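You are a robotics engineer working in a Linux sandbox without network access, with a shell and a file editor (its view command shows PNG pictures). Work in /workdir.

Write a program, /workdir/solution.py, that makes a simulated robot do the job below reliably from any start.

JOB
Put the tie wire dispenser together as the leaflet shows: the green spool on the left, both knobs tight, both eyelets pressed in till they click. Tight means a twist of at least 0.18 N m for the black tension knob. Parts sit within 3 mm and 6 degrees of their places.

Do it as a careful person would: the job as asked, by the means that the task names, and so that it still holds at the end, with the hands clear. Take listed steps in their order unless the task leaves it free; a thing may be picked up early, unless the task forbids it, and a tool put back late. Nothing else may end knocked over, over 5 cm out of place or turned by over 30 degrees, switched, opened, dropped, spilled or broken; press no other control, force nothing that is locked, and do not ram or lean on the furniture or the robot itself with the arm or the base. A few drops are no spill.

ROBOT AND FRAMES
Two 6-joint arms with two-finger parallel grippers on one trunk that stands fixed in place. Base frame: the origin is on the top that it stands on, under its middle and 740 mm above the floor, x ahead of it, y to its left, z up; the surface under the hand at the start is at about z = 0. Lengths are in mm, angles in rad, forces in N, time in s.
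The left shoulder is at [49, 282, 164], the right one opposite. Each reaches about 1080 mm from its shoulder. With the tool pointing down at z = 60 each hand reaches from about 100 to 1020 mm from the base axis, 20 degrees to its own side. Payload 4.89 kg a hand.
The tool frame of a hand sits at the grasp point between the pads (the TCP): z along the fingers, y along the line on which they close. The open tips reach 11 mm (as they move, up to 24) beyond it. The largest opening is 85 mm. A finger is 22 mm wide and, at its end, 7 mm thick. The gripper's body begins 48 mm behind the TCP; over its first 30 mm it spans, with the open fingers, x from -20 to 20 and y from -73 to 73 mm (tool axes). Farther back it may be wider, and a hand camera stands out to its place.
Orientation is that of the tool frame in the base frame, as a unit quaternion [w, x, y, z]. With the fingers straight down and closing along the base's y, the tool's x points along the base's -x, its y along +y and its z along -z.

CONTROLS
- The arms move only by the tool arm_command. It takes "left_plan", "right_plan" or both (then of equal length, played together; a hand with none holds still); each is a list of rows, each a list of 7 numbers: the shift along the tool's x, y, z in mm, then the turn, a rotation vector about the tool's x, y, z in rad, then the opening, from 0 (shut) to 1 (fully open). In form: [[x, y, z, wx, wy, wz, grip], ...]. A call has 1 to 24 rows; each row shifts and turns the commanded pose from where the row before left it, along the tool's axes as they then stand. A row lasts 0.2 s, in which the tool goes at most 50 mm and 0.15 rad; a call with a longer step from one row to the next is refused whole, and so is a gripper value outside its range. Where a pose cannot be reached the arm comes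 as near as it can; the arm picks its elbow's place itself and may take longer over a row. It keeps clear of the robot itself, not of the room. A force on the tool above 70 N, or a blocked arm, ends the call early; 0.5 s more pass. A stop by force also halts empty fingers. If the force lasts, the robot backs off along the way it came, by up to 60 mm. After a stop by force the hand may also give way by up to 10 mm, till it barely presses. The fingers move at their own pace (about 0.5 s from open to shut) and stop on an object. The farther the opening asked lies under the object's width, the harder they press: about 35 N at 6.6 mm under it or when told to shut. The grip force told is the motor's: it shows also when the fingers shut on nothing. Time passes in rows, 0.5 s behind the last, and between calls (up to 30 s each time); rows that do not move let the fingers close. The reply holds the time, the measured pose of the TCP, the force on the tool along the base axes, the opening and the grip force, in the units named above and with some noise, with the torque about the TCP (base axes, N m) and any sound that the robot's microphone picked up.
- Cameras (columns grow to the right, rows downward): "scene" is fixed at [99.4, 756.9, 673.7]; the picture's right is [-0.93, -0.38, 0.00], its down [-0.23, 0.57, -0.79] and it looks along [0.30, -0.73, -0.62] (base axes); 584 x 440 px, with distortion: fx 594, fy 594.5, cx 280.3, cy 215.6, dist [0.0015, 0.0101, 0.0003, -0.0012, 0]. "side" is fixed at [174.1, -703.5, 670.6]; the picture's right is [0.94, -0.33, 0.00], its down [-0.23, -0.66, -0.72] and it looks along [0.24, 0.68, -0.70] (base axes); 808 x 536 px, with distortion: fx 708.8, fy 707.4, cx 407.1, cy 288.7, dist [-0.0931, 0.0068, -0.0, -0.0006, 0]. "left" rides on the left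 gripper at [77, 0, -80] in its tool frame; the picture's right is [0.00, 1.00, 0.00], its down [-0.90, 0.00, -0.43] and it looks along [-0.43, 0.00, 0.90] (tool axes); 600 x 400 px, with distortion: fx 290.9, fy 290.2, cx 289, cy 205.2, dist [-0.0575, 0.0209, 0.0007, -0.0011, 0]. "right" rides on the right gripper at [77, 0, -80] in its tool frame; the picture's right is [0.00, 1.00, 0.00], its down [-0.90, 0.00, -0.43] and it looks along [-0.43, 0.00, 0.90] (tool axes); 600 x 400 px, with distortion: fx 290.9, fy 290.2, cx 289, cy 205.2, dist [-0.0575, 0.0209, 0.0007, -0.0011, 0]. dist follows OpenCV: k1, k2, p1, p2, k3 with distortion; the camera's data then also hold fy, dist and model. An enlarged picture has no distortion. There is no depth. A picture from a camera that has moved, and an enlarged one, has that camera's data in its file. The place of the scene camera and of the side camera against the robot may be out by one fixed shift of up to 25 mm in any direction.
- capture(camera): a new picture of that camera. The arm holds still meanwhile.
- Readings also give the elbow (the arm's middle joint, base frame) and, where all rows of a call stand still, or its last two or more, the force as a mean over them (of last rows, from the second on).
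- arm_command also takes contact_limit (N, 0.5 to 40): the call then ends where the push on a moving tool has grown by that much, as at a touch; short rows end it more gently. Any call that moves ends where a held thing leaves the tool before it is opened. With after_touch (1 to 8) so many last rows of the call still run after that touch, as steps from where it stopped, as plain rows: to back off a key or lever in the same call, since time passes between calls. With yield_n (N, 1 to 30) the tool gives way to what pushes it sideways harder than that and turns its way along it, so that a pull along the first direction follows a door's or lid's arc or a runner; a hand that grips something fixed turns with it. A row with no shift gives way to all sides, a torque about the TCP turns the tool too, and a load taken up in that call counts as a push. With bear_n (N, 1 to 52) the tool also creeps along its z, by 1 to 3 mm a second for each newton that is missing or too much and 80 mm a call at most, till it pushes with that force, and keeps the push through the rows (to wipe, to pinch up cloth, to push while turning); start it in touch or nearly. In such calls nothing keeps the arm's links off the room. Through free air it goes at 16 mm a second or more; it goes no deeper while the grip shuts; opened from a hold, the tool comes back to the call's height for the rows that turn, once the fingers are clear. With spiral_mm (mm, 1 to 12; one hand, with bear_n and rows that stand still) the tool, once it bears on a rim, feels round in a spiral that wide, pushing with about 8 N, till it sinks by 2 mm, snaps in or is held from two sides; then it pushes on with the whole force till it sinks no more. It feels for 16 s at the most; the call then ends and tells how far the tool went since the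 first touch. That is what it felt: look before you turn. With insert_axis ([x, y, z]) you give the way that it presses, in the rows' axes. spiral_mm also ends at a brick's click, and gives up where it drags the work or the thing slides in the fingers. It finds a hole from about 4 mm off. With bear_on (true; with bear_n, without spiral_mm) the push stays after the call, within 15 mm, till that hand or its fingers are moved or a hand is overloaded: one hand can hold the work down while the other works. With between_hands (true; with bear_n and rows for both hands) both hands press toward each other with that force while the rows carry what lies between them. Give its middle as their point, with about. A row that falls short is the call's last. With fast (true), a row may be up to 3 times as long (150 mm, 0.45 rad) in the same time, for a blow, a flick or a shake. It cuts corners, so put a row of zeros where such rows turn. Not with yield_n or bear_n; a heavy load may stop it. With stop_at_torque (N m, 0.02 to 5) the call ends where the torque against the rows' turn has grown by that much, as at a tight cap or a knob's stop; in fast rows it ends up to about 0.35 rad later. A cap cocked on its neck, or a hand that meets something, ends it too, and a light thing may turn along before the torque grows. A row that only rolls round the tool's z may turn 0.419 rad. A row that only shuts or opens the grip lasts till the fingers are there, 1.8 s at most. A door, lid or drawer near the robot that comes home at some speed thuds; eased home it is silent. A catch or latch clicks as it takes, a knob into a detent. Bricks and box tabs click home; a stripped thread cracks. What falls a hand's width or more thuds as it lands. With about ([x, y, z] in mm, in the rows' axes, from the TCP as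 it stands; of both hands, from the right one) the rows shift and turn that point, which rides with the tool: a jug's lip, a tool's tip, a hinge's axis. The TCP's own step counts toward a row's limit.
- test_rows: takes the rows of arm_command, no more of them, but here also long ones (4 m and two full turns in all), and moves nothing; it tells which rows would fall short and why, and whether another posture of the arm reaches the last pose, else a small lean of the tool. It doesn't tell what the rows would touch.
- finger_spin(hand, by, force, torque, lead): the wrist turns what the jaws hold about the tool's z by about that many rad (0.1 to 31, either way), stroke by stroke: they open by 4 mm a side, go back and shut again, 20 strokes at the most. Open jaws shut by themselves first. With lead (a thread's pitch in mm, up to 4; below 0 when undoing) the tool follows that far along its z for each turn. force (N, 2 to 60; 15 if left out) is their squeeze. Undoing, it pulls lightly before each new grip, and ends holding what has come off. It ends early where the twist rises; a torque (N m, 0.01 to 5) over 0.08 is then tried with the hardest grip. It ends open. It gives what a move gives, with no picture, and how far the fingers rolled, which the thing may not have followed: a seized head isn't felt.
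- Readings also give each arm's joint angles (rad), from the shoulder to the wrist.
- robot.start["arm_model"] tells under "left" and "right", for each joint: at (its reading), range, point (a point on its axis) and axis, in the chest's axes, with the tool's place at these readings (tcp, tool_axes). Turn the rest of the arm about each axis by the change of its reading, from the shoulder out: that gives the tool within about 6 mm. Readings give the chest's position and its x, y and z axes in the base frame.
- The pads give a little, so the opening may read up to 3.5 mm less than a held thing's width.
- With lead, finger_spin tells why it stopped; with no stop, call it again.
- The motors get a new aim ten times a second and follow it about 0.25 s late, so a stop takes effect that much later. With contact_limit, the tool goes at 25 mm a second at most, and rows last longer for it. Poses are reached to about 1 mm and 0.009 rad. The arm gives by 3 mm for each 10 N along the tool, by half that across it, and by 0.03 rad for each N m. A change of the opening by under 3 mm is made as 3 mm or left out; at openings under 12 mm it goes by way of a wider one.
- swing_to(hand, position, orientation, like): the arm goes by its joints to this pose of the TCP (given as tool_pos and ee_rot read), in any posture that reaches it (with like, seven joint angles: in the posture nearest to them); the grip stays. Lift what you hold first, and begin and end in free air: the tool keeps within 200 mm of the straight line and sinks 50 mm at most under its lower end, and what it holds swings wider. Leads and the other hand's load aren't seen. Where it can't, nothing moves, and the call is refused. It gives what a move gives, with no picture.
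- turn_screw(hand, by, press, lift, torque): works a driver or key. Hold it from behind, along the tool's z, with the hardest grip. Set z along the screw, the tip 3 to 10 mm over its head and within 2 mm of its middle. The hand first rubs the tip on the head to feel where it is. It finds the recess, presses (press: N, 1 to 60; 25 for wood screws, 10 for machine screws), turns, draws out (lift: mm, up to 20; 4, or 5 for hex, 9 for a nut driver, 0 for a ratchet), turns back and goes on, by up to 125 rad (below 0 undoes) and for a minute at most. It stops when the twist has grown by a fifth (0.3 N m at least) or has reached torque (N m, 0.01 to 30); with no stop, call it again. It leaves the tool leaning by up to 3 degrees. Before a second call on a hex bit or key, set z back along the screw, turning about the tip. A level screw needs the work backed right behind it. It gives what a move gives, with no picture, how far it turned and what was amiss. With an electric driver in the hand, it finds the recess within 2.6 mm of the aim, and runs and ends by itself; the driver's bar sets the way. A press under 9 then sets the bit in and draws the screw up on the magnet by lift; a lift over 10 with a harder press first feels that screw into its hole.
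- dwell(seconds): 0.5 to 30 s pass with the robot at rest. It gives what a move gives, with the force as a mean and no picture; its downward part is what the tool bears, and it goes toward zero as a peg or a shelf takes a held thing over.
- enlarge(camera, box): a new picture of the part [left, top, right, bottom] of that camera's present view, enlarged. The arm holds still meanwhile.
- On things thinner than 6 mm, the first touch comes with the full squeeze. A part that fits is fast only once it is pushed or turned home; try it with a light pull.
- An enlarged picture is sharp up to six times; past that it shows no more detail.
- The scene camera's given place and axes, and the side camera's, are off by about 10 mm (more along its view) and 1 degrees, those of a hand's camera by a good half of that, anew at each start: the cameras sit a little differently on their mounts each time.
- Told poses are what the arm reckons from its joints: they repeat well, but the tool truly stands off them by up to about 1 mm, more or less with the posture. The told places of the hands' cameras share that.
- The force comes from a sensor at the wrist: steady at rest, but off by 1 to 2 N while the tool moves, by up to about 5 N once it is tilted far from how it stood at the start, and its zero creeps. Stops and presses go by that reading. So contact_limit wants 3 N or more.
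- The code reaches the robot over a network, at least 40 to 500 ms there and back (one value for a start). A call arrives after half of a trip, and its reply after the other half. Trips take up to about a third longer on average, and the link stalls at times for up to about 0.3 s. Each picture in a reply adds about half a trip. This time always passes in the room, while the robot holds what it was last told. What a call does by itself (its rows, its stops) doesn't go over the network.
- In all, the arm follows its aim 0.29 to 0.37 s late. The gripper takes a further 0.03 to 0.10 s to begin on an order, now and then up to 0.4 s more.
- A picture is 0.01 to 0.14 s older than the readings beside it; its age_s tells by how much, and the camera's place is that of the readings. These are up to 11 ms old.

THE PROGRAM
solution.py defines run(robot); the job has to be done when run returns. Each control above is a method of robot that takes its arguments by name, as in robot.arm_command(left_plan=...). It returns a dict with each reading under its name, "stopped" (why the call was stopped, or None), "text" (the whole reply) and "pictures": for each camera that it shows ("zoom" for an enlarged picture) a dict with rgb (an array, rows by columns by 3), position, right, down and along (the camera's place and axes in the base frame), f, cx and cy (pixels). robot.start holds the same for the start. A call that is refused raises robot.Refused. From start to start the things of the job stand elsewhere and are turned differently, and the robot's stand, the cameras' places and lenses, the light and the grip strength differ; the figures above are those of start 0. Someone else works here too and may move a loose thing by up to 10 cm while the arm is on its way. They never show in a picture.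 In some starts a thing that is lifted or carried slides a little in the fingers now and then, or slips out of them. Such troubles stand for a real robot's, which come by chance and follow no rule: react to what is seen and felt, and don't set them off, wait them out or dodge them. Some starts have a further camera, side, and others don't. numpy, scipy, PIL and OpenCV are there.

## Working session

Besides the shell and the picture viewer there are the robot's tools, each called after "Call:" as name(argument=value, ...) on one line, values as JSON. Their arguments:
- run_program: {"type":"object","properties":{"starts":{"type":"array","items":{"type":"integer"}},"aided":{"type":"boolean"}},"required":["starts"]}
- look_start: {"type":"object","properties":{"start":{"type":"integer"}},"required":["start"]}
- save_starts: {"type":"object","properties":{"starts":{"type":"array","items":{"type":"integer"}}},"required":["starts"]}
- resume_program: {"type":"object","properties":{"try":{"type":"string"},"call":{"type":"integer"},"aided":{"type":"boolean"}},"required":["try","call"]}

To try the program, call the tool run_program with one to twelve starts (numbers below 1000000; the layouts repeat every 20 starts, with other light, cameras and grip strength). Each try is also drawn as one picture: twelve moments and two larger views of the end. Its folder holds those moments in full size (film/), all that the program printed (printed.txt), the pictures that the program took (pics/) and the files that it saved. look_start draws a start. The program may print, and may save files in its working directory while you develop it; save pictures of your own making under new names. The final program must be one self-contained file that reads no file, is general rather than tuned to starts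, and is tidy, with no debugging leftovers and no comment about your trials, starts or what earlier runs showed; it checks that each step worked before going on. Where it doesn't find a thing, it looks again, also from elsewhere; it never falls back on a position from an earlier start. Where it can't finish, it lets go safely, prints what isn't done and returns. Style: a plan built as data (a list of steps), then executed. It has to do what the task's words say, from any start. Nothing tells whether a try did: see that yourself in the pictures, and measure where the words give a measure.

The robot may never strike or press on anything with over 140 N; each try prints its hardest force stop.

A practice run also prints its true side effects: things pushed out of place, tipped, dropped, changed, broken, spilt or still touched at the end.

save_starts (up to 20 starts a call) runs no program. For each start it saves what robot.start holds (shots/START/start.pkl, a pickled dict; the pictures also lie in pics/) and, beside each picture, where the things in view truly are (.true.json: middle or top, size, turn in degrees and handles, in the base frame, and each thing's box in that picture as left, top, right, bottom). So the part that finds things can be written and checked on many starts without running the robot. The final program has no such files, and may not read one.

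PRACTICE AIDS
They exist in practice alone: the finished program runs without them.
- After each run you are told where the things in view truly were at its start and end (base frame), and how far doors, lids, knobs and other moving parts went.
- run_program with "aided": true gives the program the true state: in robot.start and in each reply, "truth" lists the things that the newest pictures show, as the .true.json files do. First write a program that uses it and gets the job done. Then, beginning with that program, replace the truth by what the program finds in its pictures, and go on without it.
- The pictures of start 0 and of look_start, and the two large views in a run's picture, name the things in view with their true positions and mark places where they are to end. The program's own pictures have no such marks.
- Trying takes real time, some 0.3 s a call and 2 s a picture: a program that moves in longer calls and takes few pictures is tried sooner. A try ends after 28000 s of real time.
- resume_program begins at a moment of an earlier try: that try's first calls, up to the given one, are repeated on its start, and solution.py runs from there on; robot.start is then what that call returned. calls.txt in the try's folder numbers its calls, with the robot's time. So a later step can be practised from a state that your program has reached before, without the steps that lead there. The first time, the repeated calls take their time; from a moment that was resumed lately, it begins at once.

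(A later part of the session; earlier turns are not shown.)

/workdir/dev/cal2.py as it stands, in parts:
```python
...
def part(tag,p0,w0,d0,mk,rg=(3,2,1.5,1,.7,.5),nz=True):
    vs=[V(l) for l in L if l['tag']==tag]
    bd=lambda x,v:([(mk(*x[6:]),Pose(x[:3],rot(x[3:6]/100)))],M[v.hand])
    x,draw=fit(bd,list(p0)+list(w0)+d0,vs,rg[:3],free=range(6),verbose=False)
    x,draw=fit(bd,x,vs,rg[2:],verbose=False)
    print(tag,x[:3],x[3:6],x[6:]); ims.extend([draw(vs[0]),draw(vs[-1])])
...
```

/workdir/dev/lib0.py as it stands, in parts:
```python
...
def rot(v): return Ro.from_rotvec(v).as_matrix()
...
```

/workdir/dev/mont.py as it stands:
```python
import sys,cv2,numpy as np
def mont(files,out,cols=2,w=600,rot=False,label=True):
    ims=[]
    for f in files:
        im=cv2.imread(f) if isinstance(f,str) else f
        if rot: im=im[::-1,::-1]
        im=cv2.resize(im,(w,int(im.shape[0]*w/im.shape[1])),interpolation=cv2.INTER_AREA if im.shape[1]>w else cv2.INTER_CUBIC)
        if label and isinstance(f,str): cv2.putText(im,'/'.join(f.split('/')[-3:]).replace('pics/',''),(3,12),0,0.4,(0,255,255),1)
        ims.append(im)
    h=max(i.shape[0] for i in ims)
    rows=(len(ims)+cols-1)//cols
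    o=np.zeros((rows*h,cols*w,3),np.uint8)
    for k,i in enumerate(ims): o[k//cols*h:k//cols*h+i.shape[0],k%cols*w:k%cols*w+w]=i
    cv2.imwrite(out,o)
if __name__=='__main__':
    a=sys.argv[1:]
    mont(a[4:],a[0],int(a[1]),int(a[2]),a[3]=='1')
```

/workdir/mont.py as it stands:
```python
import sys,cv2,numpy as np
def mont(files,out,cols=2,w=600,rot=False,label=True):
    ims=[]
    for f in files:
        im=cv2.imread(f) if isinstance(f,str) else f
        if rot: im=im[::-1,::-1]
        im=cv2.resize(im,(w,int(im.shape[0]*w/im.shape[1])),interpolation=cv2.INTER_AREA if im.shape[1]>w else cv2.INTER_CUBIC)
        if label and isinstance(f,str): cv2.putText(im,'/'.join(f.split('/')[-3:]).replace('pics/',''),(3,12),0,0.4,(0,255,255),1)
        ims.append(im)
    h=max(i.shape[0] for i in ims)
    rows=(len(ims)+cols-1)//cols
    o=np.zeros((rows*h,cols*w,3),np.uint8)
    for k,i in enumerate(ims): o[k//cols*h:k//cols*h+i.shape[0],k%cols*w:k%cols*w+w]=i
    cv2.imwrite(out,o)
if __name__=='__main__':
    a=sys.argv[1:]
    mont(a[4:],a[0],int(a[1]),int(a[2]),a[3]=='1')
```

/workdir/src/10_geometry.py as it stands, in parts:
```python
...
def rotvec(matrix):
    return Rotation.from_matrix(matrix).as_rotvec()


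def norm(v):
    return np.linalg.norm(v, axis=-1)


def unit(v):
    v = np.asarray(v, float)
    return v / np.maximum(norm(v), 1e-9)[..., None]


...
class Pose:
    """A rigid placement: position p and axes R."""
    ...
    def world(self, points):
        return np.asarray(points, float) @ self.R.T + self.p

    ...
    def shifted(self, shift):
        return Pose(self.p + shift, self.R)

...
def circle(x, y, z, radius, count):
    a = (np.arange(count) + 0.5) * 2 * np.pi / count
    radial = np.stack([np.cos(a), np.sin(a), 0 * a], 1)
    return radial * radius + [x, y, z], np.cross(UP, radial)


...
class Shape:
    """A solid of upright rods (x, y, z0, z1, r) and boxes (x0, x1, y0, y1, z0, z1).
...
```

```bash
cd /workdir; python3 - <<'E'
import pickle,numpy as np
for s in (0,7):
    S=pickle.load(open(f'shots/{s}/start.pkl','rb'))
    print(S['arm_model'], S['chest position'], S['left_tool_pos'],S['left_ee_rot'])
print([k for k in S])
E
ls shots/*/pics/*side.png; python3 mont.py v/a.png 3 600 0 $(ls shots/*/pics/*side.png | head -4) shots/1/pics/000_scene.png shots/5/pics/000_scene.png
```

```text
{'left': {'at': [0.07802, -0.09076, 0.0, 1.65824, 1.56626, 1.57062, 0.07819], 'range': [[-2.96706, 2.96706], [-1.65806, 1.95477], [0.0, 0.0], [0.03491, 2.86234], [-1.15192, 4.76475], [-2.96706, 2.96706], [-3.05433, 3.05433]], 'point': [[60.0, 420.0, 0.0], [49.2, 282.4, 0.0], [49.2, 282.4, 0.0], [21.1, 416.0, 423.3], [411.9, 385.5, 424.6], [402.0, 258.9, 424.6], [501.6, 251.1, 324.4]], 'axis': [[0.0, 0.0, -1.0], [0.0779, 0.997, 0.0], [0.0, 0.0, 0.0], [0.0779, 0.997, 0.0], [-0.0779, -0.997, 0.0], [0.997, -0.0779, -0.0014], [0.0014, 0.0001, 1.0]], 'slides': [False, False, False, False, False, False, False], 'tcp': [501.4, 251.1, 182.4], 'tool_axes': [[-1.0, -0.0001, 0.0014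], [-0.0001, 1.0, -0.0001], [-0.0014, -0.0001, -1.0]]}, 'right': {'at': [0.16074, 0.00681, 0.0, 1.75039, 1.75755, 1.57115, 0.15917], 'range': [[-2.96706, 2.96706], [-1.65806, 1.95477], [0.0, 0.0], [0.03491, 2.86234], [-1.15192, 4.76475], [-2.96706, 2.96706], [-3.05433, 3.05433]], 'point': [[60.0, -420.0, 0.0], [37.9, -283.8, 0.0], [37.9, -283.8, 0.0], [61.8, -412.6, 425.0], [442.0, -351.0, 352.3], [421.7, -225.6, 352.3], [520.4, -209.6, 252.4]], 'axis': [[0.0, 0.0, 1.0], [-0.1601, 0.9871, 0.0], [0.0, 0.0, 0.0], [-0.1601, 0.9871, 0.0], [0.1601, -0.9871, 0.0], [-0.9871, -0.1601, -0.0002], [0.0002, -0.0003, -1.0]], 'slides': [False, False, False, False, False, False, False], 'tcp': [520.4, -209.7, 110.3], 'tool_axes': [[-1.0, -0.0016, -0.0002], [-0.0016, 1.0, -0.0003], [0.0002, -0.0003, -1.0]]}} [-0.0, 0.0, 164.1] [501.5, 251.1, 346.3] [-0.001, 0.0, 1.0, 0.0]
{'left': {'at': [0.06615, 0.04294, 0.0, 1.68128, 1.72421, 1.56992, 0.06528], 'range': [[-2.96706, 2.96706], [-1.65806, 1.95477], [0.0, 0.0], [0.03491, 2.86234], [-1.15192, 4.76475], [-2.96706, 2.96706], [-3.05433, 3.05433]], 'point': [[60.0, 420.0, 0.0], [50.9, 282.3, 0.0], [50.9, 282.3, 0.0], [77.7, 411.8, 424.6], [464.3, 386.2, 364.8], [455.9, 259.5, 364.8], [555.6, 252.8, 264.8]], 'axis': [[0.0, 0.0, -1.0], [0.0662, 0.9978, 0.0], [0.0, 0.0, 0.0], [0.0662, 0.9978, 0.0], [-0.0662, -0.9978, 0.0], [0.9978, -0.0662, 0.0001], [-0.0001, 0.0008, 1.0]], 'slides': [False, False, False, False, False, False, False], 'tcp': [555.7, 252.6, 122.7], 'tool_axes': [[-1.0, 0.001, -0.0001], [0.001, 1.0, -0.0008], [0.0001, -0.0008, -1.0]]}, 'right': {'at': [0.21153, 0.04363, 0.0, 1.56818, 1.61129, 1.5701, 0.21084], 'range': [[-2.96706, 2.96706], [-1.65806, 1.95477], [0.0, 0.0], [0.03491, 2.86234], [-1.15192, 4.76475], [-2.96706, 2.96706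], [-3.05433, 3.05433]], 'point': [[60.0, -420.0, 0.0], [31.0, -285.1, 0.0], [31.0, -285.1, 0.0], [76.6, -409.3, 424.6], [459.6, -327.0, 408.6], [432.9, -202.9, 408.6], [530.6, -181.8, 308.5]], 'axis': [[0.0, 0.0, 1.0], [-0.21, 0.9777, 0.0], [0.0, 0.0, 0.0], [-0.21, 0.9777, 0.0], [0.21, -0.9777, 0.0], [-0.9777, -0.21, 0.0005], [-0.0006, 0.0005, -1.0]], 'slides': [False, False, False, False, False, False, False], 'tcp': [530.5, -181.7, 166.5], 'tool_axes': [[-1.0, -0.0007, 0.0006], [-0.0007, 1.0, 0.0005], [-0.0006, 0.0005, -1.0]]}} [0.0, -0.0, 164.1] [555.6, 252.7, 286.6] [0.0, 0.001, 1.0, 0.0]
['stopped', 'text', 'time', 'left_tool_pos', 'left_ee_rot', 'left_ft_force', 'left_ft_torque', 'left_grip_width', 'left_grip_force', 'left_joint angles', 'left_elbow', 'right_tool_pos', 'right_ee_rot', 'right_ft_force', 'right_ft_torque', 'right_grip_width', 'right_grip_force', 'right_joint angles', 'right_elbow', 'chest position', 'chest axes', 'pictures', 'arm_model']
shots/0/pics/000_side.png
shots/1/pics/000_side.png
shots/10/pics/000_side.png
shots/11/pics/000_side.png
shots/12/pics/000_side.png
shots/13/pics/000_side.png
shots/14/pics/000_side.png
shots/15/pics/000_side.png
shots/16/pics/000_side.png
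shots/17/pics/000_side.png
shots/18/pics/000_side.png
shots/19/pics/000_side.png
shots/2/pics/000_side.png
shots/3/pics/000_side.png
shots/4/pics/000_side.png
shots/5/pics/000_side.png
shots/6/pics/000_side.png
shots/7/pics/000_side.png
shots/8/pics/000_side.png
shots/9/pics/000_side.png
```

View /workdir/v/a.png

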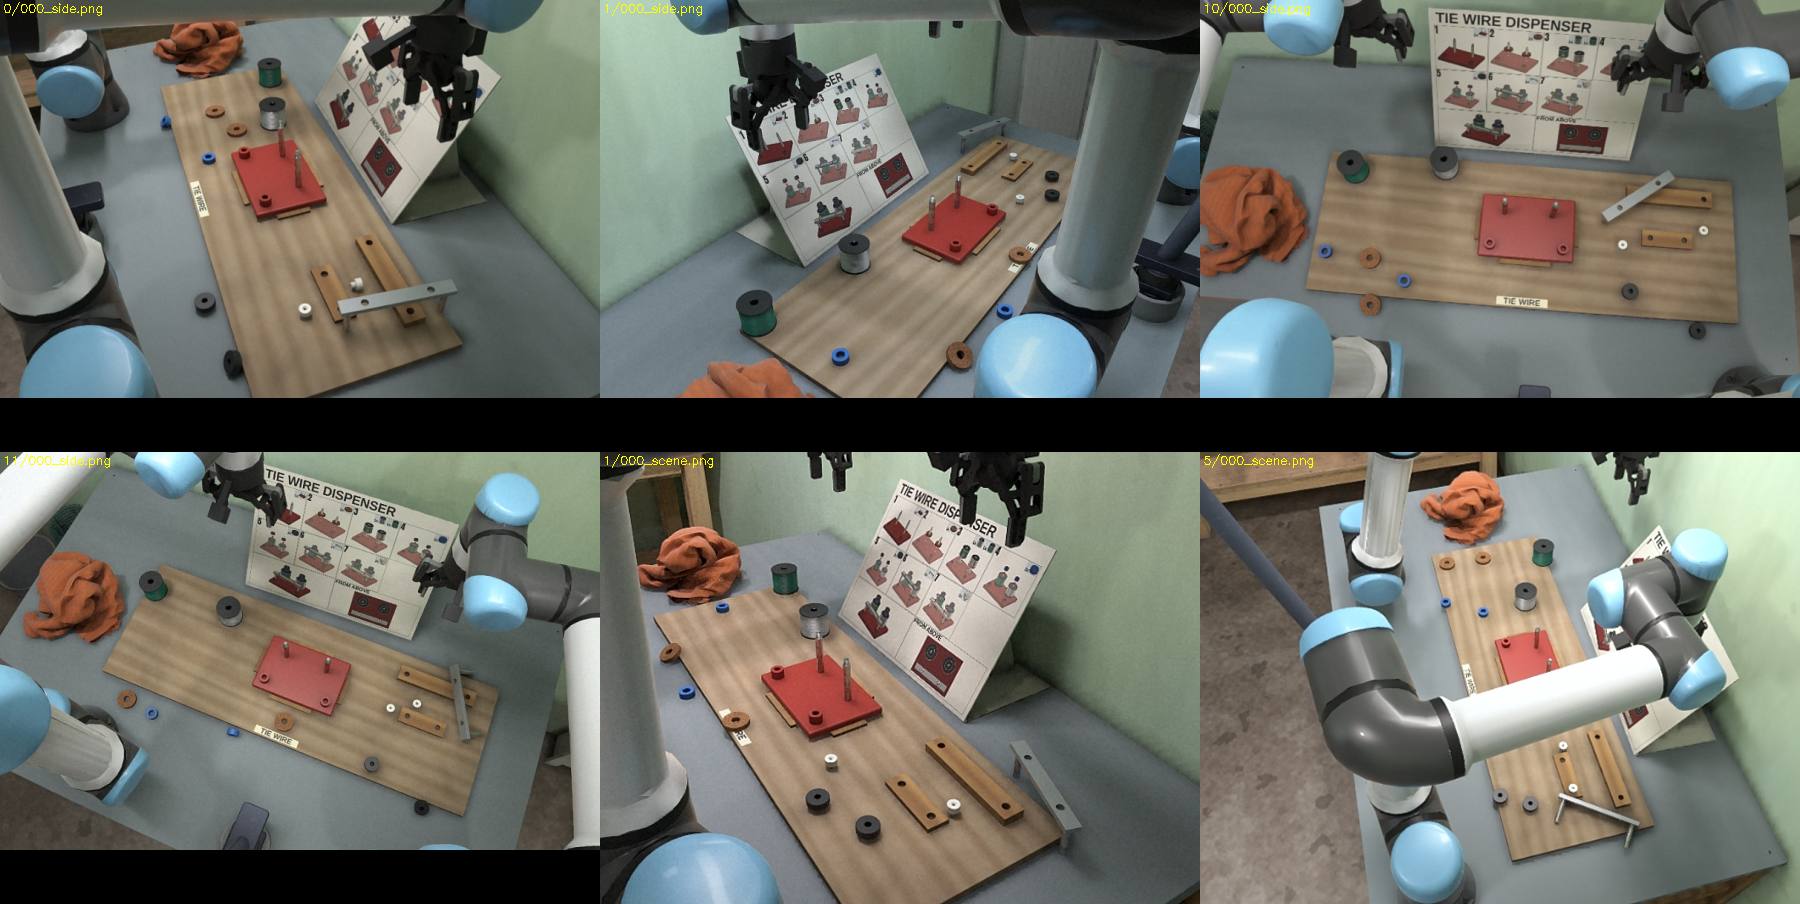

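```bash
cd /workdir; cat > dev/t.py <<'E'
import pickle,sys,numpy as np,cv2
sys.path.insert(0,'dev')
from mont import mont
ims=[]
for s in range(20):
    S=pickle.load(open(f'shots/{s}/start.pkl','rb'))
    for n in ('scene','side','left','right'):
        p=S['pictures'].get(n)
        if p is None: continue
        A=np.array([p['right'],p['down'],p['along']])
        def pr(X):
            x=A@(np.array(X,float)-p['position']); return np.array([p['cx'],p['cy']])+p['f']*x[:2]/x[2],x[2]
        u,z=pr([30,0,40]); h,w=p['rgb'].shape[:2]
        if z>0 and 0<u[0]<w and 0<u[1]<h:
            im=p['rgb'][...,::-1].copy()
            for X,c in (([0,0,0],(0,0,255)),([50,0,0],(0,255,0)),([100,0,0],(0,255,0)),([0,0,100],(255,0,0)),([0,50,0],(0,255,255))): cv2.circle(im,tuple(pr(X)[0].astype(int)),3,c,-1)
            im=cv2.getRectSubPix(im,(260,260),tuple(u)); cv2.putText(im,f'{s} {n} {np.array(p["position"]).round().astype(int)}',(3,12),0,.4,(0,255,255)); ims.append(im)
mont(ims,'v/a.png',7,260)
E
python3 dev/t.py
```

```text
(no output)
```

View /workdir/v/a.png

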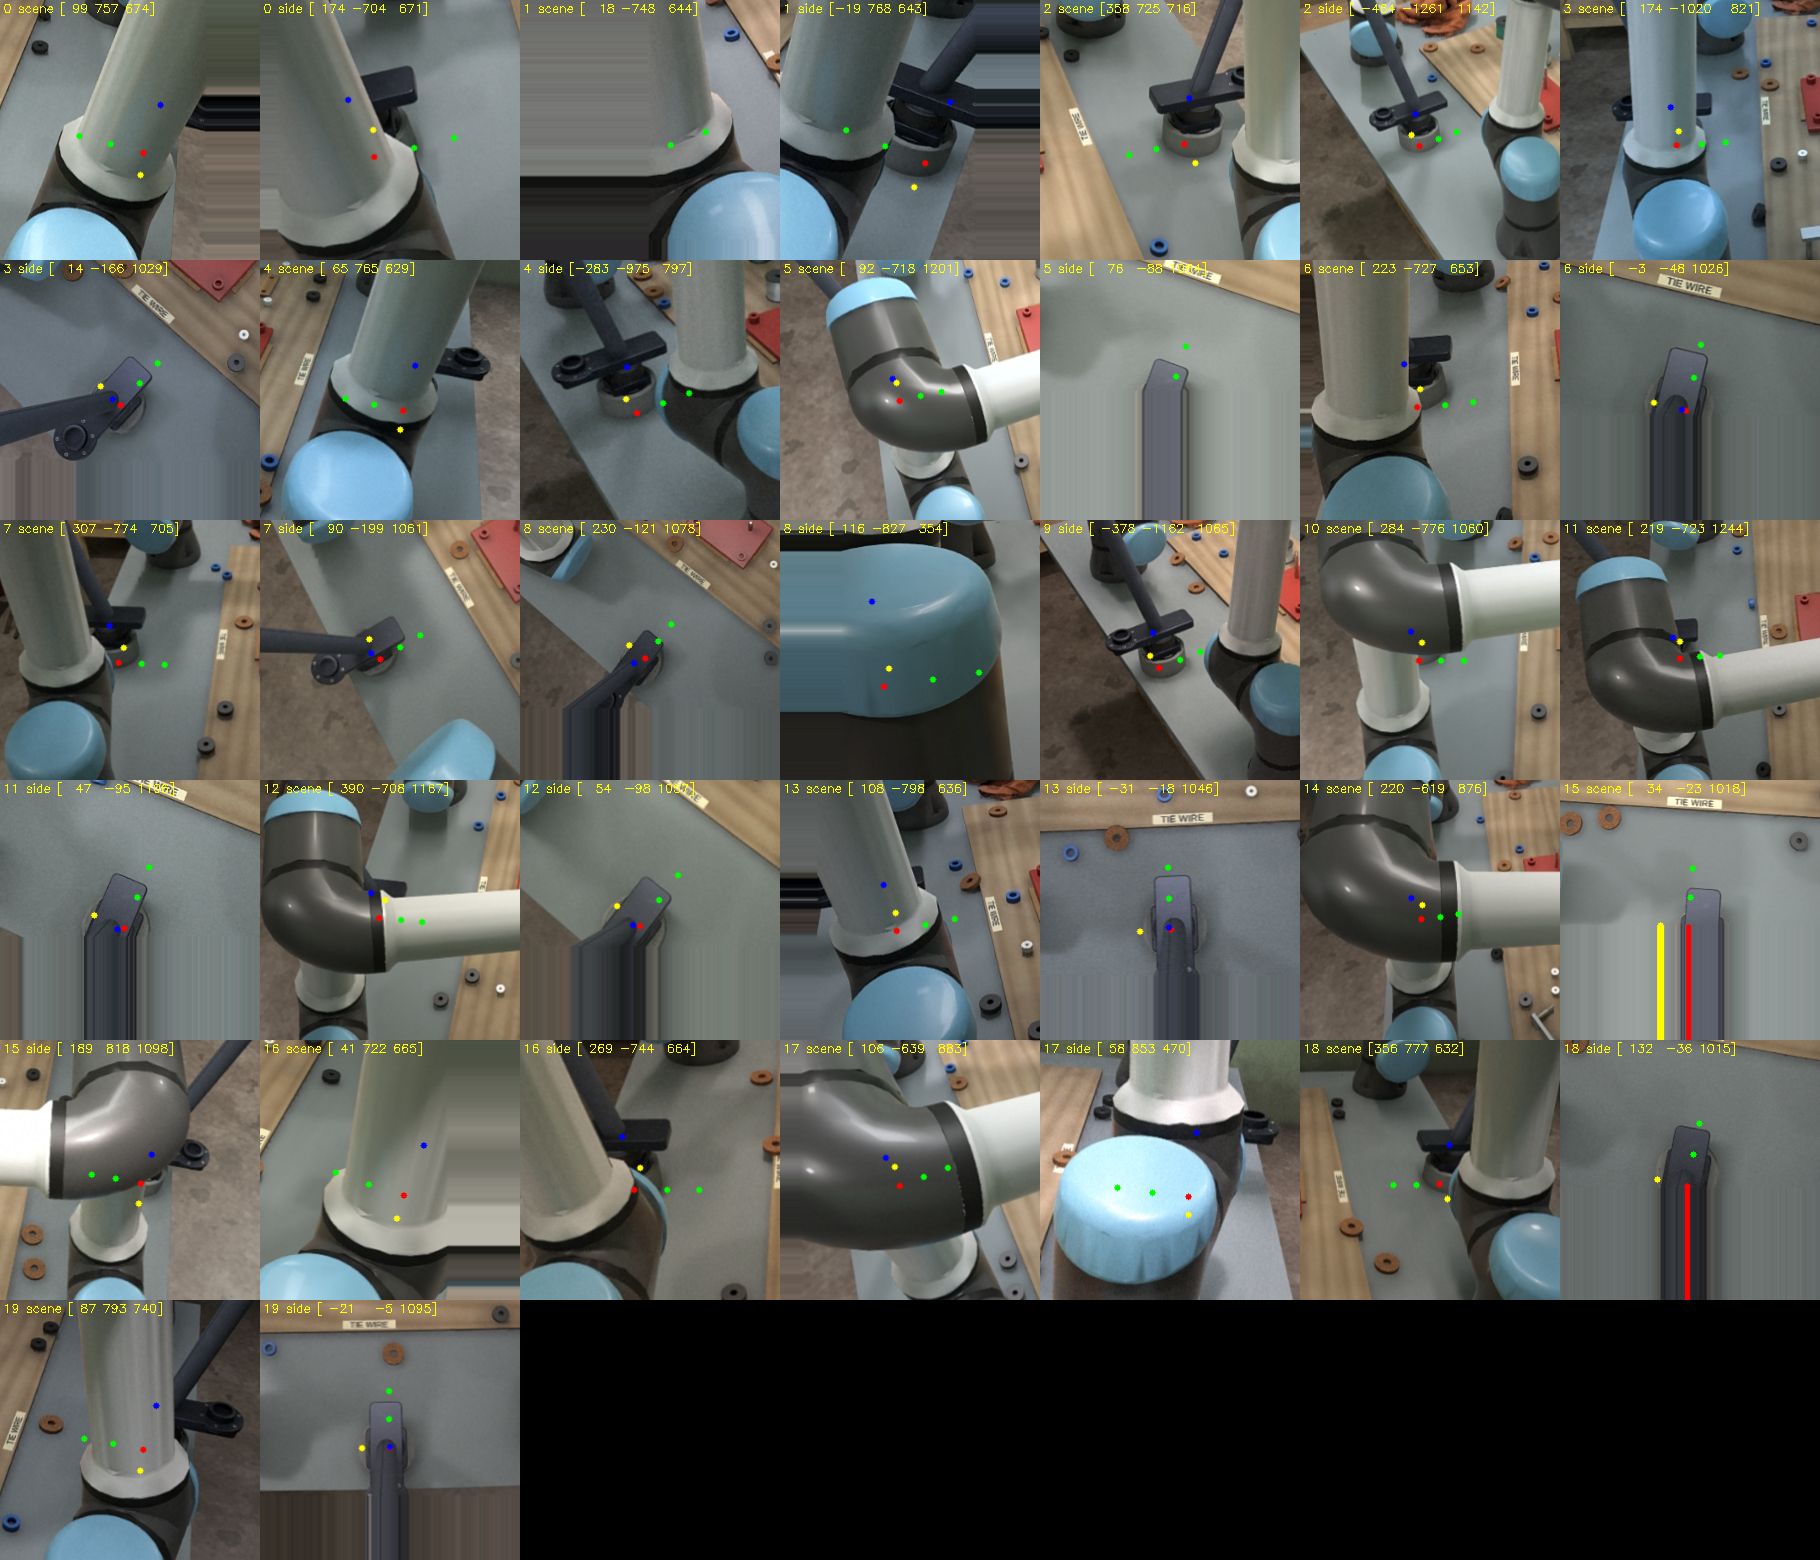

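```bash
cd /workdir; cat > src/20_parts.py <<'E'


# ---------------------------------------------------------------------------
# The dispenser's parts, the work board and the gripper
# ---------------------------------------------------------------------------
@dataclass(frozen=True, eq=False)
class Kind:
    """A sort of part. Its origin is the middle of the body that the fingers take, z its axis."""
    name: str
    shape: Shape
    width: float        # across that body
    height: float       # of that body
    stand: float        # of the origin over a top that the part stands on
    colour: str
    count: int
    reversible: bool = True


def ring(radius, height, bore, spacing):
    return Shape([(0, 0, -height / 2, height / 2, radius)], spacing=spacing,
                 rims=[(0, 0, -height / 2, bore), (0, 0, height / 2, bore)])


SPOOL = Shape([(0, 0, -25, -22, 27.4), (0, 0, -22, 22, 26.4), (0, 0, 22, 25, 27.4)],
              rims=[(0, 0, -25, 7.5), (0, 0, 25, 7.5)], spacing=4)
EYELET_HOLE_Y, LEG_Y = 48.0, 72.0
PAD = Kind("brake pad", ring(20.9, 8.4, 6.3, 2.8), 42, 9, 4.5, "cork", 2)
GREEN_SPOOL = Kind("green spool", SPOOL, 54.8, 50, 25, "green", 1)
BARE_SPOOL = Kind("bare spool", SPOOL, 54.8, 50, 25, "grey", 1)
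COLLAR = Kind("thrust collar", ring(12.9, 11.4, 6.4, 2), 26, 12, 6, "blue", 2)
KNOB = Kind("tension knob", ring(15.5, 15.8, 5, 2.2), 32, 16, 8, "black", 2)
EYELET = Kind("guide eyelet", Shape([(0, 0, -5, 5, 8.9), (0, 0, -12, -5, 5)],
                                    rims=[(0, 0, 5, 3.7)], spacing=1.5), 18, 10, 12, "white", 2, False)
BRIDGE = Kind("guide bridge", Shape([(0, s * LEG_Y, -54, -4, 5) for s in (-1, 1)], [(-11, 11, -84, 84, -4, 4)],
                                    [(0, s * EYELET_HOLE_Y, z, 5.4) for s in (-1, 1) for z in (-4, 4)], 4),
              22, 8, 54, "grey", 1, False)
KINDS = (GREEN_SPOOL, BARE_SPOOL, PAD, COLLAR, KNOB, EYELET, BRIDGE)

# Foot and board share one frame: its origin lies on the board under the middle of the foot.
SPINDLE_X, SPINDLE_Y, SPINDLE_TOP = 27.3, 48.0, 95.0
SOCKET_X, SOCKET_TOP, PLATE_TOP, BOARD_TOP = -41.7, 31.0, 16.0, 14.0
FOOT = Shape(
    [rod for s in (-1, 1) for rod in ((SOCKET_X, s * LEG_Y, 15.5, 30.8, 10.75),
                                      (SPINDLE_X, s * SPINDLE_Y, 15.5, 82.8, 5.9),
                                      (SPINDLE_X, s * SPINDLE_Y, 84.8, 94, 3.9))],
    [(-63.85, 63.85, -93.73, 93.73, 1, 14.7)],
    [rim for s in (-1, 1) for rim in ((SOCKET_X, s * LEG_Y, 30.8, 5.9),
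                                      (SPINDLE_X, s * SPINDLE_Y, SPINDLE_TOP, 3))])
BOARD = Shape(boxes=[(-160, 140, -430, 430, -BOARD_TOP, 0), (-73, 73, -103, 103, 0, 6),
                     (73, 107, -379.5, -200.5, 0, 14), (-17, 17, -337, -233, 0, 7.5)], spacing=8)


@dataclass(eq=False)
class Thing:
    """A solid at a place; kind is set where it is one of the parts."""
    shape: Shape
    pose: Pose
    kind: Kind = None

    def moved(self, pose):
        return Thing(self.shape, pose, self.kind)

    def hides(self, points, eye, grow=-0.15):
        return self.shape.hides(self.pose.local(points), self.pose.local(eye), grow)

    def edges(self, eye, screens=()):
        """Points and tangents of the edges that show from eye, past the screens."""
        local_eye = self.pose.local(eye)
        points, tangents = self.shape.outline(local_eye)
        shown = ~self.shape.hides(points, local_eye)
        points, tangents = self.pose.world(points[shown]), tangents[shown] @ self.pose.R.T
        for screen in screens:
            shown = ~screen.hides(points, eye, 1.0)
            points, tangents = points[shown], tangents[shown]
        return points, tangents


def part_at(kind, pose):
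    return Thing(kind.shape, pose, kind)


MAX_OPENING, PAD_HALF, PAD_LENGTH = 85.0, 11.0, 37.5
CAMERA = Pose([77, 0, -80], np.array([[0, 1, 0], [-0.9023, 0, -0.4311], [-0.4311, 0, 0.9023]]).T)
CAMERA_PITCH = 0.4456       # the pitch of the tool at which its camera looks straight down


def tip(opening):
    """How far the fingertips reach beyond the TCP."""
    return np.sqrt(57.3 ** 2 - (opening / 2 - 6) ** 2) - 33.1


@lru_cache(None)
def fingers(opening):
    """Both fingers in the tool frame, pads first."""
    y, z = opening / 2, tip(opening)
    links = [(PAD_HALF, y, y + 7.5, z - PAD_LENGTH, z),
             (PAD_HALF, y + 7, y + 14, z - PAD_LENGTH, z - 6),
             (14, y + 7, y + 23, z - PAD_LENGTH, z - 22),
             (20, y, y + 32, z - 58, z - PAD_LENGTH)]
    return Shape(boxes=[(-x, x, s * y0, s * y1, z0, z1) for x, y0, y1, z0, z1 in links for s in (-1, 1)],
                 spacing=3.5)


HAND = Shape([(0, 0, -142, -102, 43)],
             [(-22, 22, -30, 30, -102, -48), (-20, 20, -70, 70, -100, -52),
              (62, 102, -24, 24, -114, -72), (38, 70, -16, 16, -142, -105), (-58, -28, -22, 22, -122, -78)],
             spacing=12)
E
cat > src/30_vision.py <<'E'


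# ---------------------------------------------------------------------------
# Pictures: edges, colours, and fitting shapes to them
# ---------------------------------------------------------------------------
class View:
    """An enlarged picture of a hand's camera.

    mount corrects the camera's told place; screens are things known to stand in the way.
    """

    def __init__(self, picture, mount=Pose(), screens=()):
        u, _, vt = np.linalg.svd(np.array([picture[axis] for axis in ("right", "down", "along")]).T)
        self.told = Pose(picture["position"], u @ vt)
        self.camera = self.told @ mount
        self.f, self.middle = picture["f"], np.array([picture["cx"], picture["cy"]])
        self.size = np.array(picture["rgb"].shape[1::-1])
        self.screens = list(screens)
        level = np.log(cv2.GaussianBlur(picture["rgb"].astype(np.float32), (0, 0), 0.9) + 18)
        light = level.mean(2)
        hue = cv2.GaussianBlur(level - light[..., None], (0, 0), 0.9)
        self.tones = np.dstack([light, 1.6 * (hue[..., 0] - hue[..., 1]), 2.4 * hue[..., 2]])

    def project(self, points):
        x = self.camera.local(points)
        return self.f * x[..., :2] / np.maximum(x[..., 2:], 1) + self.middle

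    def on_level(self, pixels, z):
        """Where the rays through the pixels meet the level z."""
        x = (np.asarray(pixels, float) - self.middle) / self.f
        ray = np.concatenate([x, np.ones_like(x[..., :1])], -1) @ self.camera.R.T
        return self.camera.p + ray * (z - self.camera.p[2]) / np.minimum(ray[..., 2:], -0.05)

    def shows(self, pixels, margin=4):
        return ((pixels > margin) & (pixels < self.size - 1 - margin)).all(-1)

    def grain(self, point):
        """The size of a pixel at that point."""
        return max(self.camera.local(point)[2], 1) / self.f

    def sample(self, image, pixels):
        pixels = pixels.astype(np.float32)
        return cv2.remap(image, pixels[..., 0], pixels[..., 1], cv2.INTER_LINEAR, borderMode=cv2.BORDER_REPLICATE)

    def outline(self, thing):
        """A thing's visible edge points, with their pixels and their normals in the picture."""
        points, tangents = thing.edges(self.camera.p, self.screens)
        pixels = self.project(points)
        along = self.project(points + 0.1 * tangents) - pixels
        shown = self.shows(pixels) & (norm(along) > 0.03 / self.grain(thing.pose.p))
        return points[shown], pixels[shown], unit(along[shown])[:, ::-1] * [1, -1]

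    def trace(self, pixels, normals, reach):
        """Offset and strength of the likeliest edge within reach pixels along each normal."""
        steps = np.arange(-reach - 2, reach + 3)
        track = pixels[:, None] + steps[:, None] * normals[:, None]
        across = normals[:, None, ::-1] * [1, -1]
        profile = np.mean([self.sample(self.tones, track + s * across) for s in (-1.5, 0, 1.5)], axis=0)
        slope = norm(profile[:, 2:] - profile[:, :-2]) / 2
        before, here, after = slope[:, :-2], slope[:, 1:-1], slope[:, 2:]
        offset = steps[2:-2] + 0.5 * (before - after) / np.minimum(before - 2 * here + after, -1e-9)
        peak = (here >= before) & (here > after) & (here > 0.012)
        merit = peak * np.sqrt(np.minimum(here, 0.15)) * np.exp(-0.5 * (offset / (0.6 * reach)) ** 2)
        best = np.arange(len(pixels)), merit.argmax(1)
        return offset[best], here[best] * (merit[best] > 0)

    def misfit(self, thing, reach):
        """Edge points, their gaps (mm) to the picture's edges, the gaps' gradients, and weights."""
        points, pixels, normals = self.outline(thing)
        if len(points) == 0:
            return points, np.zeros(0), points, np.zeros(0)
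        grain = self.grain(points.mean(0))
        offset, strength = self.trace(pixels, normals, int(np.clip(reach / grain, 2, 40)))
        x = self.camera.local(points)
        gradient = np.column_stack([normals, -np.sum(normals * x[:, :2], 1) / x[:, 2]])
        gradient *= grain * self.f / x[:, 2:]
        return points, np.where(strength > 0, offset * grain, 0), gradient, np.minimum(strength / 0.05, 1)

    def match(self, thing):
        """The share, 0 to 1, of a thing's outline that the picture bears out."""
        tolerance = max(0.4, 0.9 * self.grain(thing.pose.p))
        points, gap, _, weight = self.misfit(thing, 2 * tolerance)
        return np.sum(np.sqrt(weight) * np.exp(-0.5 * (gap / tolerance) ** 2)) / max(len(points), 30)

    def edge_maps(self, shrink):
        """For eight directions, how near each pixel of the shrunk picture lies to such an edge."""
        tones = cv2.resize(self.tones, None, fx=1 / shrink, fy=1 / shrink, interpolation=cv2.INTER_AREA)
        gx, gy = (cv2.Sobel(tones, cv2.CV_32F, dx, 1 - dx) / 8 for dx in (1, 0))
        xx, xy, yy = (gx * gx).sum(2), (gx * gy).sum(2), (gy * gy).sum(2)
        bearing, strength = 0.5 * np.arctan2(2 * xy, xx - yy), np.sqrt(xx + yy)
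        grid = np.dstack(np.meshgrid(*map(np.arange, strength.shape[::-1])))
        normal = np.dstack([np.cos(bearing), np.sin(bearing)])
        crest = (strength >= self.sample(strength, grid + normal)) & (strength >= self.sample(strength, grid - normal))
        value = crest * np.clip((strength - 0.008) / 0.04, 0, 1)
        maps = [cv2.dilate((value * np.cos(bearing - k * np.pi / 8) ** 16).astype(np.float32), CROSS) for k in range(8)]
        return np.array([cv2.GaussianBlur(m, (0, 0), 0.8) for m in maps])


CROSS = cv2.getStructuringElement(cv2.MORPH_CROSS, (3, 3))
FREE, FIXED = 0.0, 1e4
LEVER = np.array([1, 1, 1, 30, 30, 30])     # mm that a unit of shift and of turn count as


def robust_step(jacobian, gap, weight, scale, stiffness, strain):
    """A least-squares step that discounts outliers and is drawn toward undoing the strain."""
    step = np.zeros(len(stiffness))
    for _ in range(6):
        w = weight / (1 + ((gap - jacobian @ step) / scale) ** 2)
        step = np.linalg.solve(jacobian.T @ (jacobian * w[:, None]) + np.diag(stiffness + 0.03),
                               jacobian.T @ (w * gap) - stiffness * strain)
    return step


def fit(thing, views, reaches, stiffness=(FREE,) * 6, axes=np.eye(3)):
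    """Moves a thing till its outline lies on the pictures' edges, looking within each reach (mm) in turn.

    stiffness ties it to where it was: along, then about, the given axes.
    """
    start, stiffness = thing.pose, np.array(stiffness, float)
    for reach in reaches:
        found = [view.misfit(thing, reach) for view in views]
        points, gap, weight = (np.concatenate([f[i] for f in found]) for i in (0, 1, 3))
        gradient = np.concatenate([f[2] @ view.camera.R.T for f, view in zip(found, views)])
        pose = thing.pose
        jacobian = np.hstack([gradient @ axes, np.cross(points - pose.p, gradient) @ axes]) / LEVER
        strain = np.concatenate([(pose.p - start.p) @ axes, rotvec(pose.R @ start.R.T) @ axes]) * LEVER
        step = robust_step(jacobian, gap, weight, max(0.15, reach / 4), stiffness, strain) / LEVER
        thing = thing.moved(Pose(pose.p + axes @ step[:3], rot(axes @ step[3:]) @ pose.R))
    return thing


def calibrate(foot, views, reaches):
    """Fits the foot's place and the camera's mount together; gives both."""
    mount = Pose()
    lever = np.array([1, 1, 1, 80, 1, 1, 1, 200, 200, 200])
    stiffness = np.array([0, 0, 0.3, 0] + [0.03] * 6)
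    strain = np.zeros(10)
    for reach in reaches:
        rows = []
        for view in views:
            view.camera = view.told @ mount
            points, gap, local, weight = view.misfit(foot, reach)
            gradient = local @ view.camera.R.T
            rows.append(np.column_stack([gap, weight, gradient, np.cross(points - foot.pose.p, gradient)[:, 2],
                                         -local, np.cross(local, view.camera.local(points))]))
        rows = np.concatenate(rows)
        step = robust_step(rows[:, 2:] / lever, rows[:, 0], rows[:, 1], max(0.15, reach / 4), stiffness, strain)
        strain += step
        step = step / lever
        foot = foot.moved(Pose(foot.pose.p + step[:3], rot(UP * step[3]) @ foot.pose.R))
        mount = mount @ Pose(step[4:7], rot(step[7:]))
    for view in views:
        view.camera = view.told @ mount
    return foot, mount


def sweep(view, guesses, span, cell, keep):
    """Slides each guess across the picture by up to span (mm), in cells of that size; gives the best few."""
    grain = view.grain(guesses[0].pose.p)
    shrink = max(1.0, cell / grain)
    cells = int(span / grain / shrink) + 1
    maps = np.pad(view.edge_maps(shrink), [(0, 0), (cells, cells), (cells, cells)])
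    windows = np.lib.stride_tricks.sliding_window_view(maps, (2 * cells + 1,) * 2, axis=(1, 2))
    results = []
    for guess in guesses:
        _, pixels, normals = view.outline(guess)
        if len(pixels) < 20:
            continue
        u, v = np.minimum((pixels + 0.5) / shrink, np.array(windows.shape[2:0:-1]) - 1).astype(int).T
        direction = np.round(np.arctan2(normals[:, 1], normals[:, 0]) * 8 / np.pi).astype(int) % 8
        votes = windows[direction, v, u].mean(0)
        row, column = np.unravel_index(votes.argmax(), votes.shape)
        shift = (np.array([column, row]) - cells) * shrink * view.grain(guess.pose.p)
        results.append((votes.max(), guess.moved(guess.pose.shifted(view.camera.R[:, :2] @ shift))))
    return [thing for _, thing in sorted(results, key=lambda r: -r[0])[:keep]]
E
cat > dev/base.py <<'E'
import pickle,sys,glob,time
sys.path.insert(0,'dev')
from mont import mont
for f in sorted(glob.glob('src/[0-4]*.py')): exec(compile(open(f).read(),f,'exec'))
np.set_printoptions(precision=2,suppress=True,linewidth=200)
_vi=View.__init__
def _init(s,picture,*a,**k): _vi(s,picture,*a,**k); s.rgb=picture['rgb']
View.__init__=_init
def draw(v,things,text=''):
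    im=(255*(v.rgb[...,::-1]/255.)**.7).astype(np.uint8).copy()
    for t in things:
        for u in v.outline(t)[1]: cv2.circle(im,tuple((u*16).astype(int)),22,(0,255,0),-1,cv2.LINE_AA,4)
    cv2.putText(im,text,(4,24),0,.8,(0,255,255),2)
    return im
def runs(): return sorted(glob.glob('runs/*_start*/truth.pkl'))
def load(f): return pickle.load(open(f.replace('truth','log'),'rb')),pickle.load(open(f,'rb'))
E
cat > dev/c1.py <<'E'
exec(open('dev/base.py').read())
CAL={}; ims=[]
for f in runs():
    L,T=load(f); F=[t for t in T if 'foot' in t['name']][0]['centre']
    for h in('left','right'):
        vs=[View(l['pic']) for l in L if l['tag']=='foot' and l['hand']==h]
        w=View([l for l in L if l['tag']=='wide' and l['hand']==h][0]['pic'])
        t=w.tones; m=((t[...,1]>0.75)&(t[...,2]>-1.2*t[...,1]+.5)).astype(np.uint8)
        foot=Thing(FOOT,Pose([F[0]+4,F[1]-5,14],rot(UP*.02)))
        t0=time.time()
        foot,mount=calibrate(foot,vs,[12,10,8,6,4,3,2,2,1.5,1,1,.7,.7,.5])
        print(f,h,foot.pose.p-[F[0],F[1],14],np.degrees(rotvec(foot.pose.R)[2]).round(2),mount.p,np.degrees(rotvec(mount.R)),np.array([v.match(foot) for v in vs]),round(time.time()-t0,1))
        CAL[f,h]=(foot.pose.p,foot.pose.R,mount.p,mount.R)
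        if h=='left': ims+=[draw(v,[foot]) for v in vs[:2]]
pickle.dump(CAL,open('dev/cal.pkl','wb'))
mont(ims,'v/a.png',4,450)
E
python3 dev/c1.py
```

```text
runs/008_start20/truth.pkl left [ 3.23  0.53 -1.15] 0.77 [ 8.42 -4.85  1.13] [-1.54 -2.44 -0.7 ] [0.47 0.31 0.27 0.21] 0.2
runs/008_start20/truth.pkl right [-0.44  0.36  0.22] 0.16 [ 4.17 -2.53  9.23] [ 0.34 -0.43  0.12] [0.69 0.75 0.72 0.76] 0.2
runs/008_start22/truth.pkl left [-0.65 -1.51 -0.1 ] 0.04 [-5.16 -2.09 -1.95] [ 0.21 -0.02  0.12] [0.76 0.77 0.67 0.77] 0.2
runs/008_start22/truth.pkl right [0.59 0.55 0.46] 0.4 [ 1.03 -1.8  13.07] [-0.29 -0.28 -0.09] [0.74 0.68 0.68 0.74] 0.2
runs/008_start27/truth.pkl left [-0.57  1.   -0.4 ] -0.21 [9.25 0.53 0.36] [-0.08 -0.35  0.06] [0.71 0.77 0.65 0.78] 0.2
runs/008_start27/truth.pkl right [-0.69 -0.19 -1.27] -0.44 [-1.51 -4.82  6.07] [-0.43 -0.29  0.77] [0.73 0.78 0.58 0.76] 0.2
runs/008_start29/truth.pkl left [ 4.28 -0.61  0.26] 0.62 [ 3.93 -2.15  0.92] [-0.85 -1.59 -0.36] [0.51 0.5  0.37 0.32] 0.2
runs/008_start29/truth.pkl right [-0.35  0.13 -0.39] -0.36 [ 2.58 -0.01 -4.66] [-0.22 -0.19  0.46] [0.76 0.79 0.62 0.75] 0.2
runs/008_start31/truth.pkl left [ 1.18 -0.25  0.06] -0.42 [ 2.64 -2.25 -4.46] [-0.08  0.11  0.2 ] [0.76 0.77 0.68 0.79] 0.2
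runs/008_start31/truth.pkl right [-0.19 -0.15  0.3 ] -0.19 [ 1.82 -1.01 -2.02] [ 0.1  -0.4   0.29] [0.75 0.8  0.66 0.76] 0.2
runs/008_start34/truth.pkl left [-0.41 -0.3  -0.07] -0.05 [-4.34 -0.79  8.29] [ 0.45 -0.21 -0.1 ] [0.77 0.7  0.68 0.77] 0.2
runs/008_start34/truth.pkl right [ 0.25 -0.13 -2.14] 0.45 [ 0.7  -3.57  0.59] [-1.56 -0.83 -0.14] [0.53 0.51 0.49 0.45] 0.2
```

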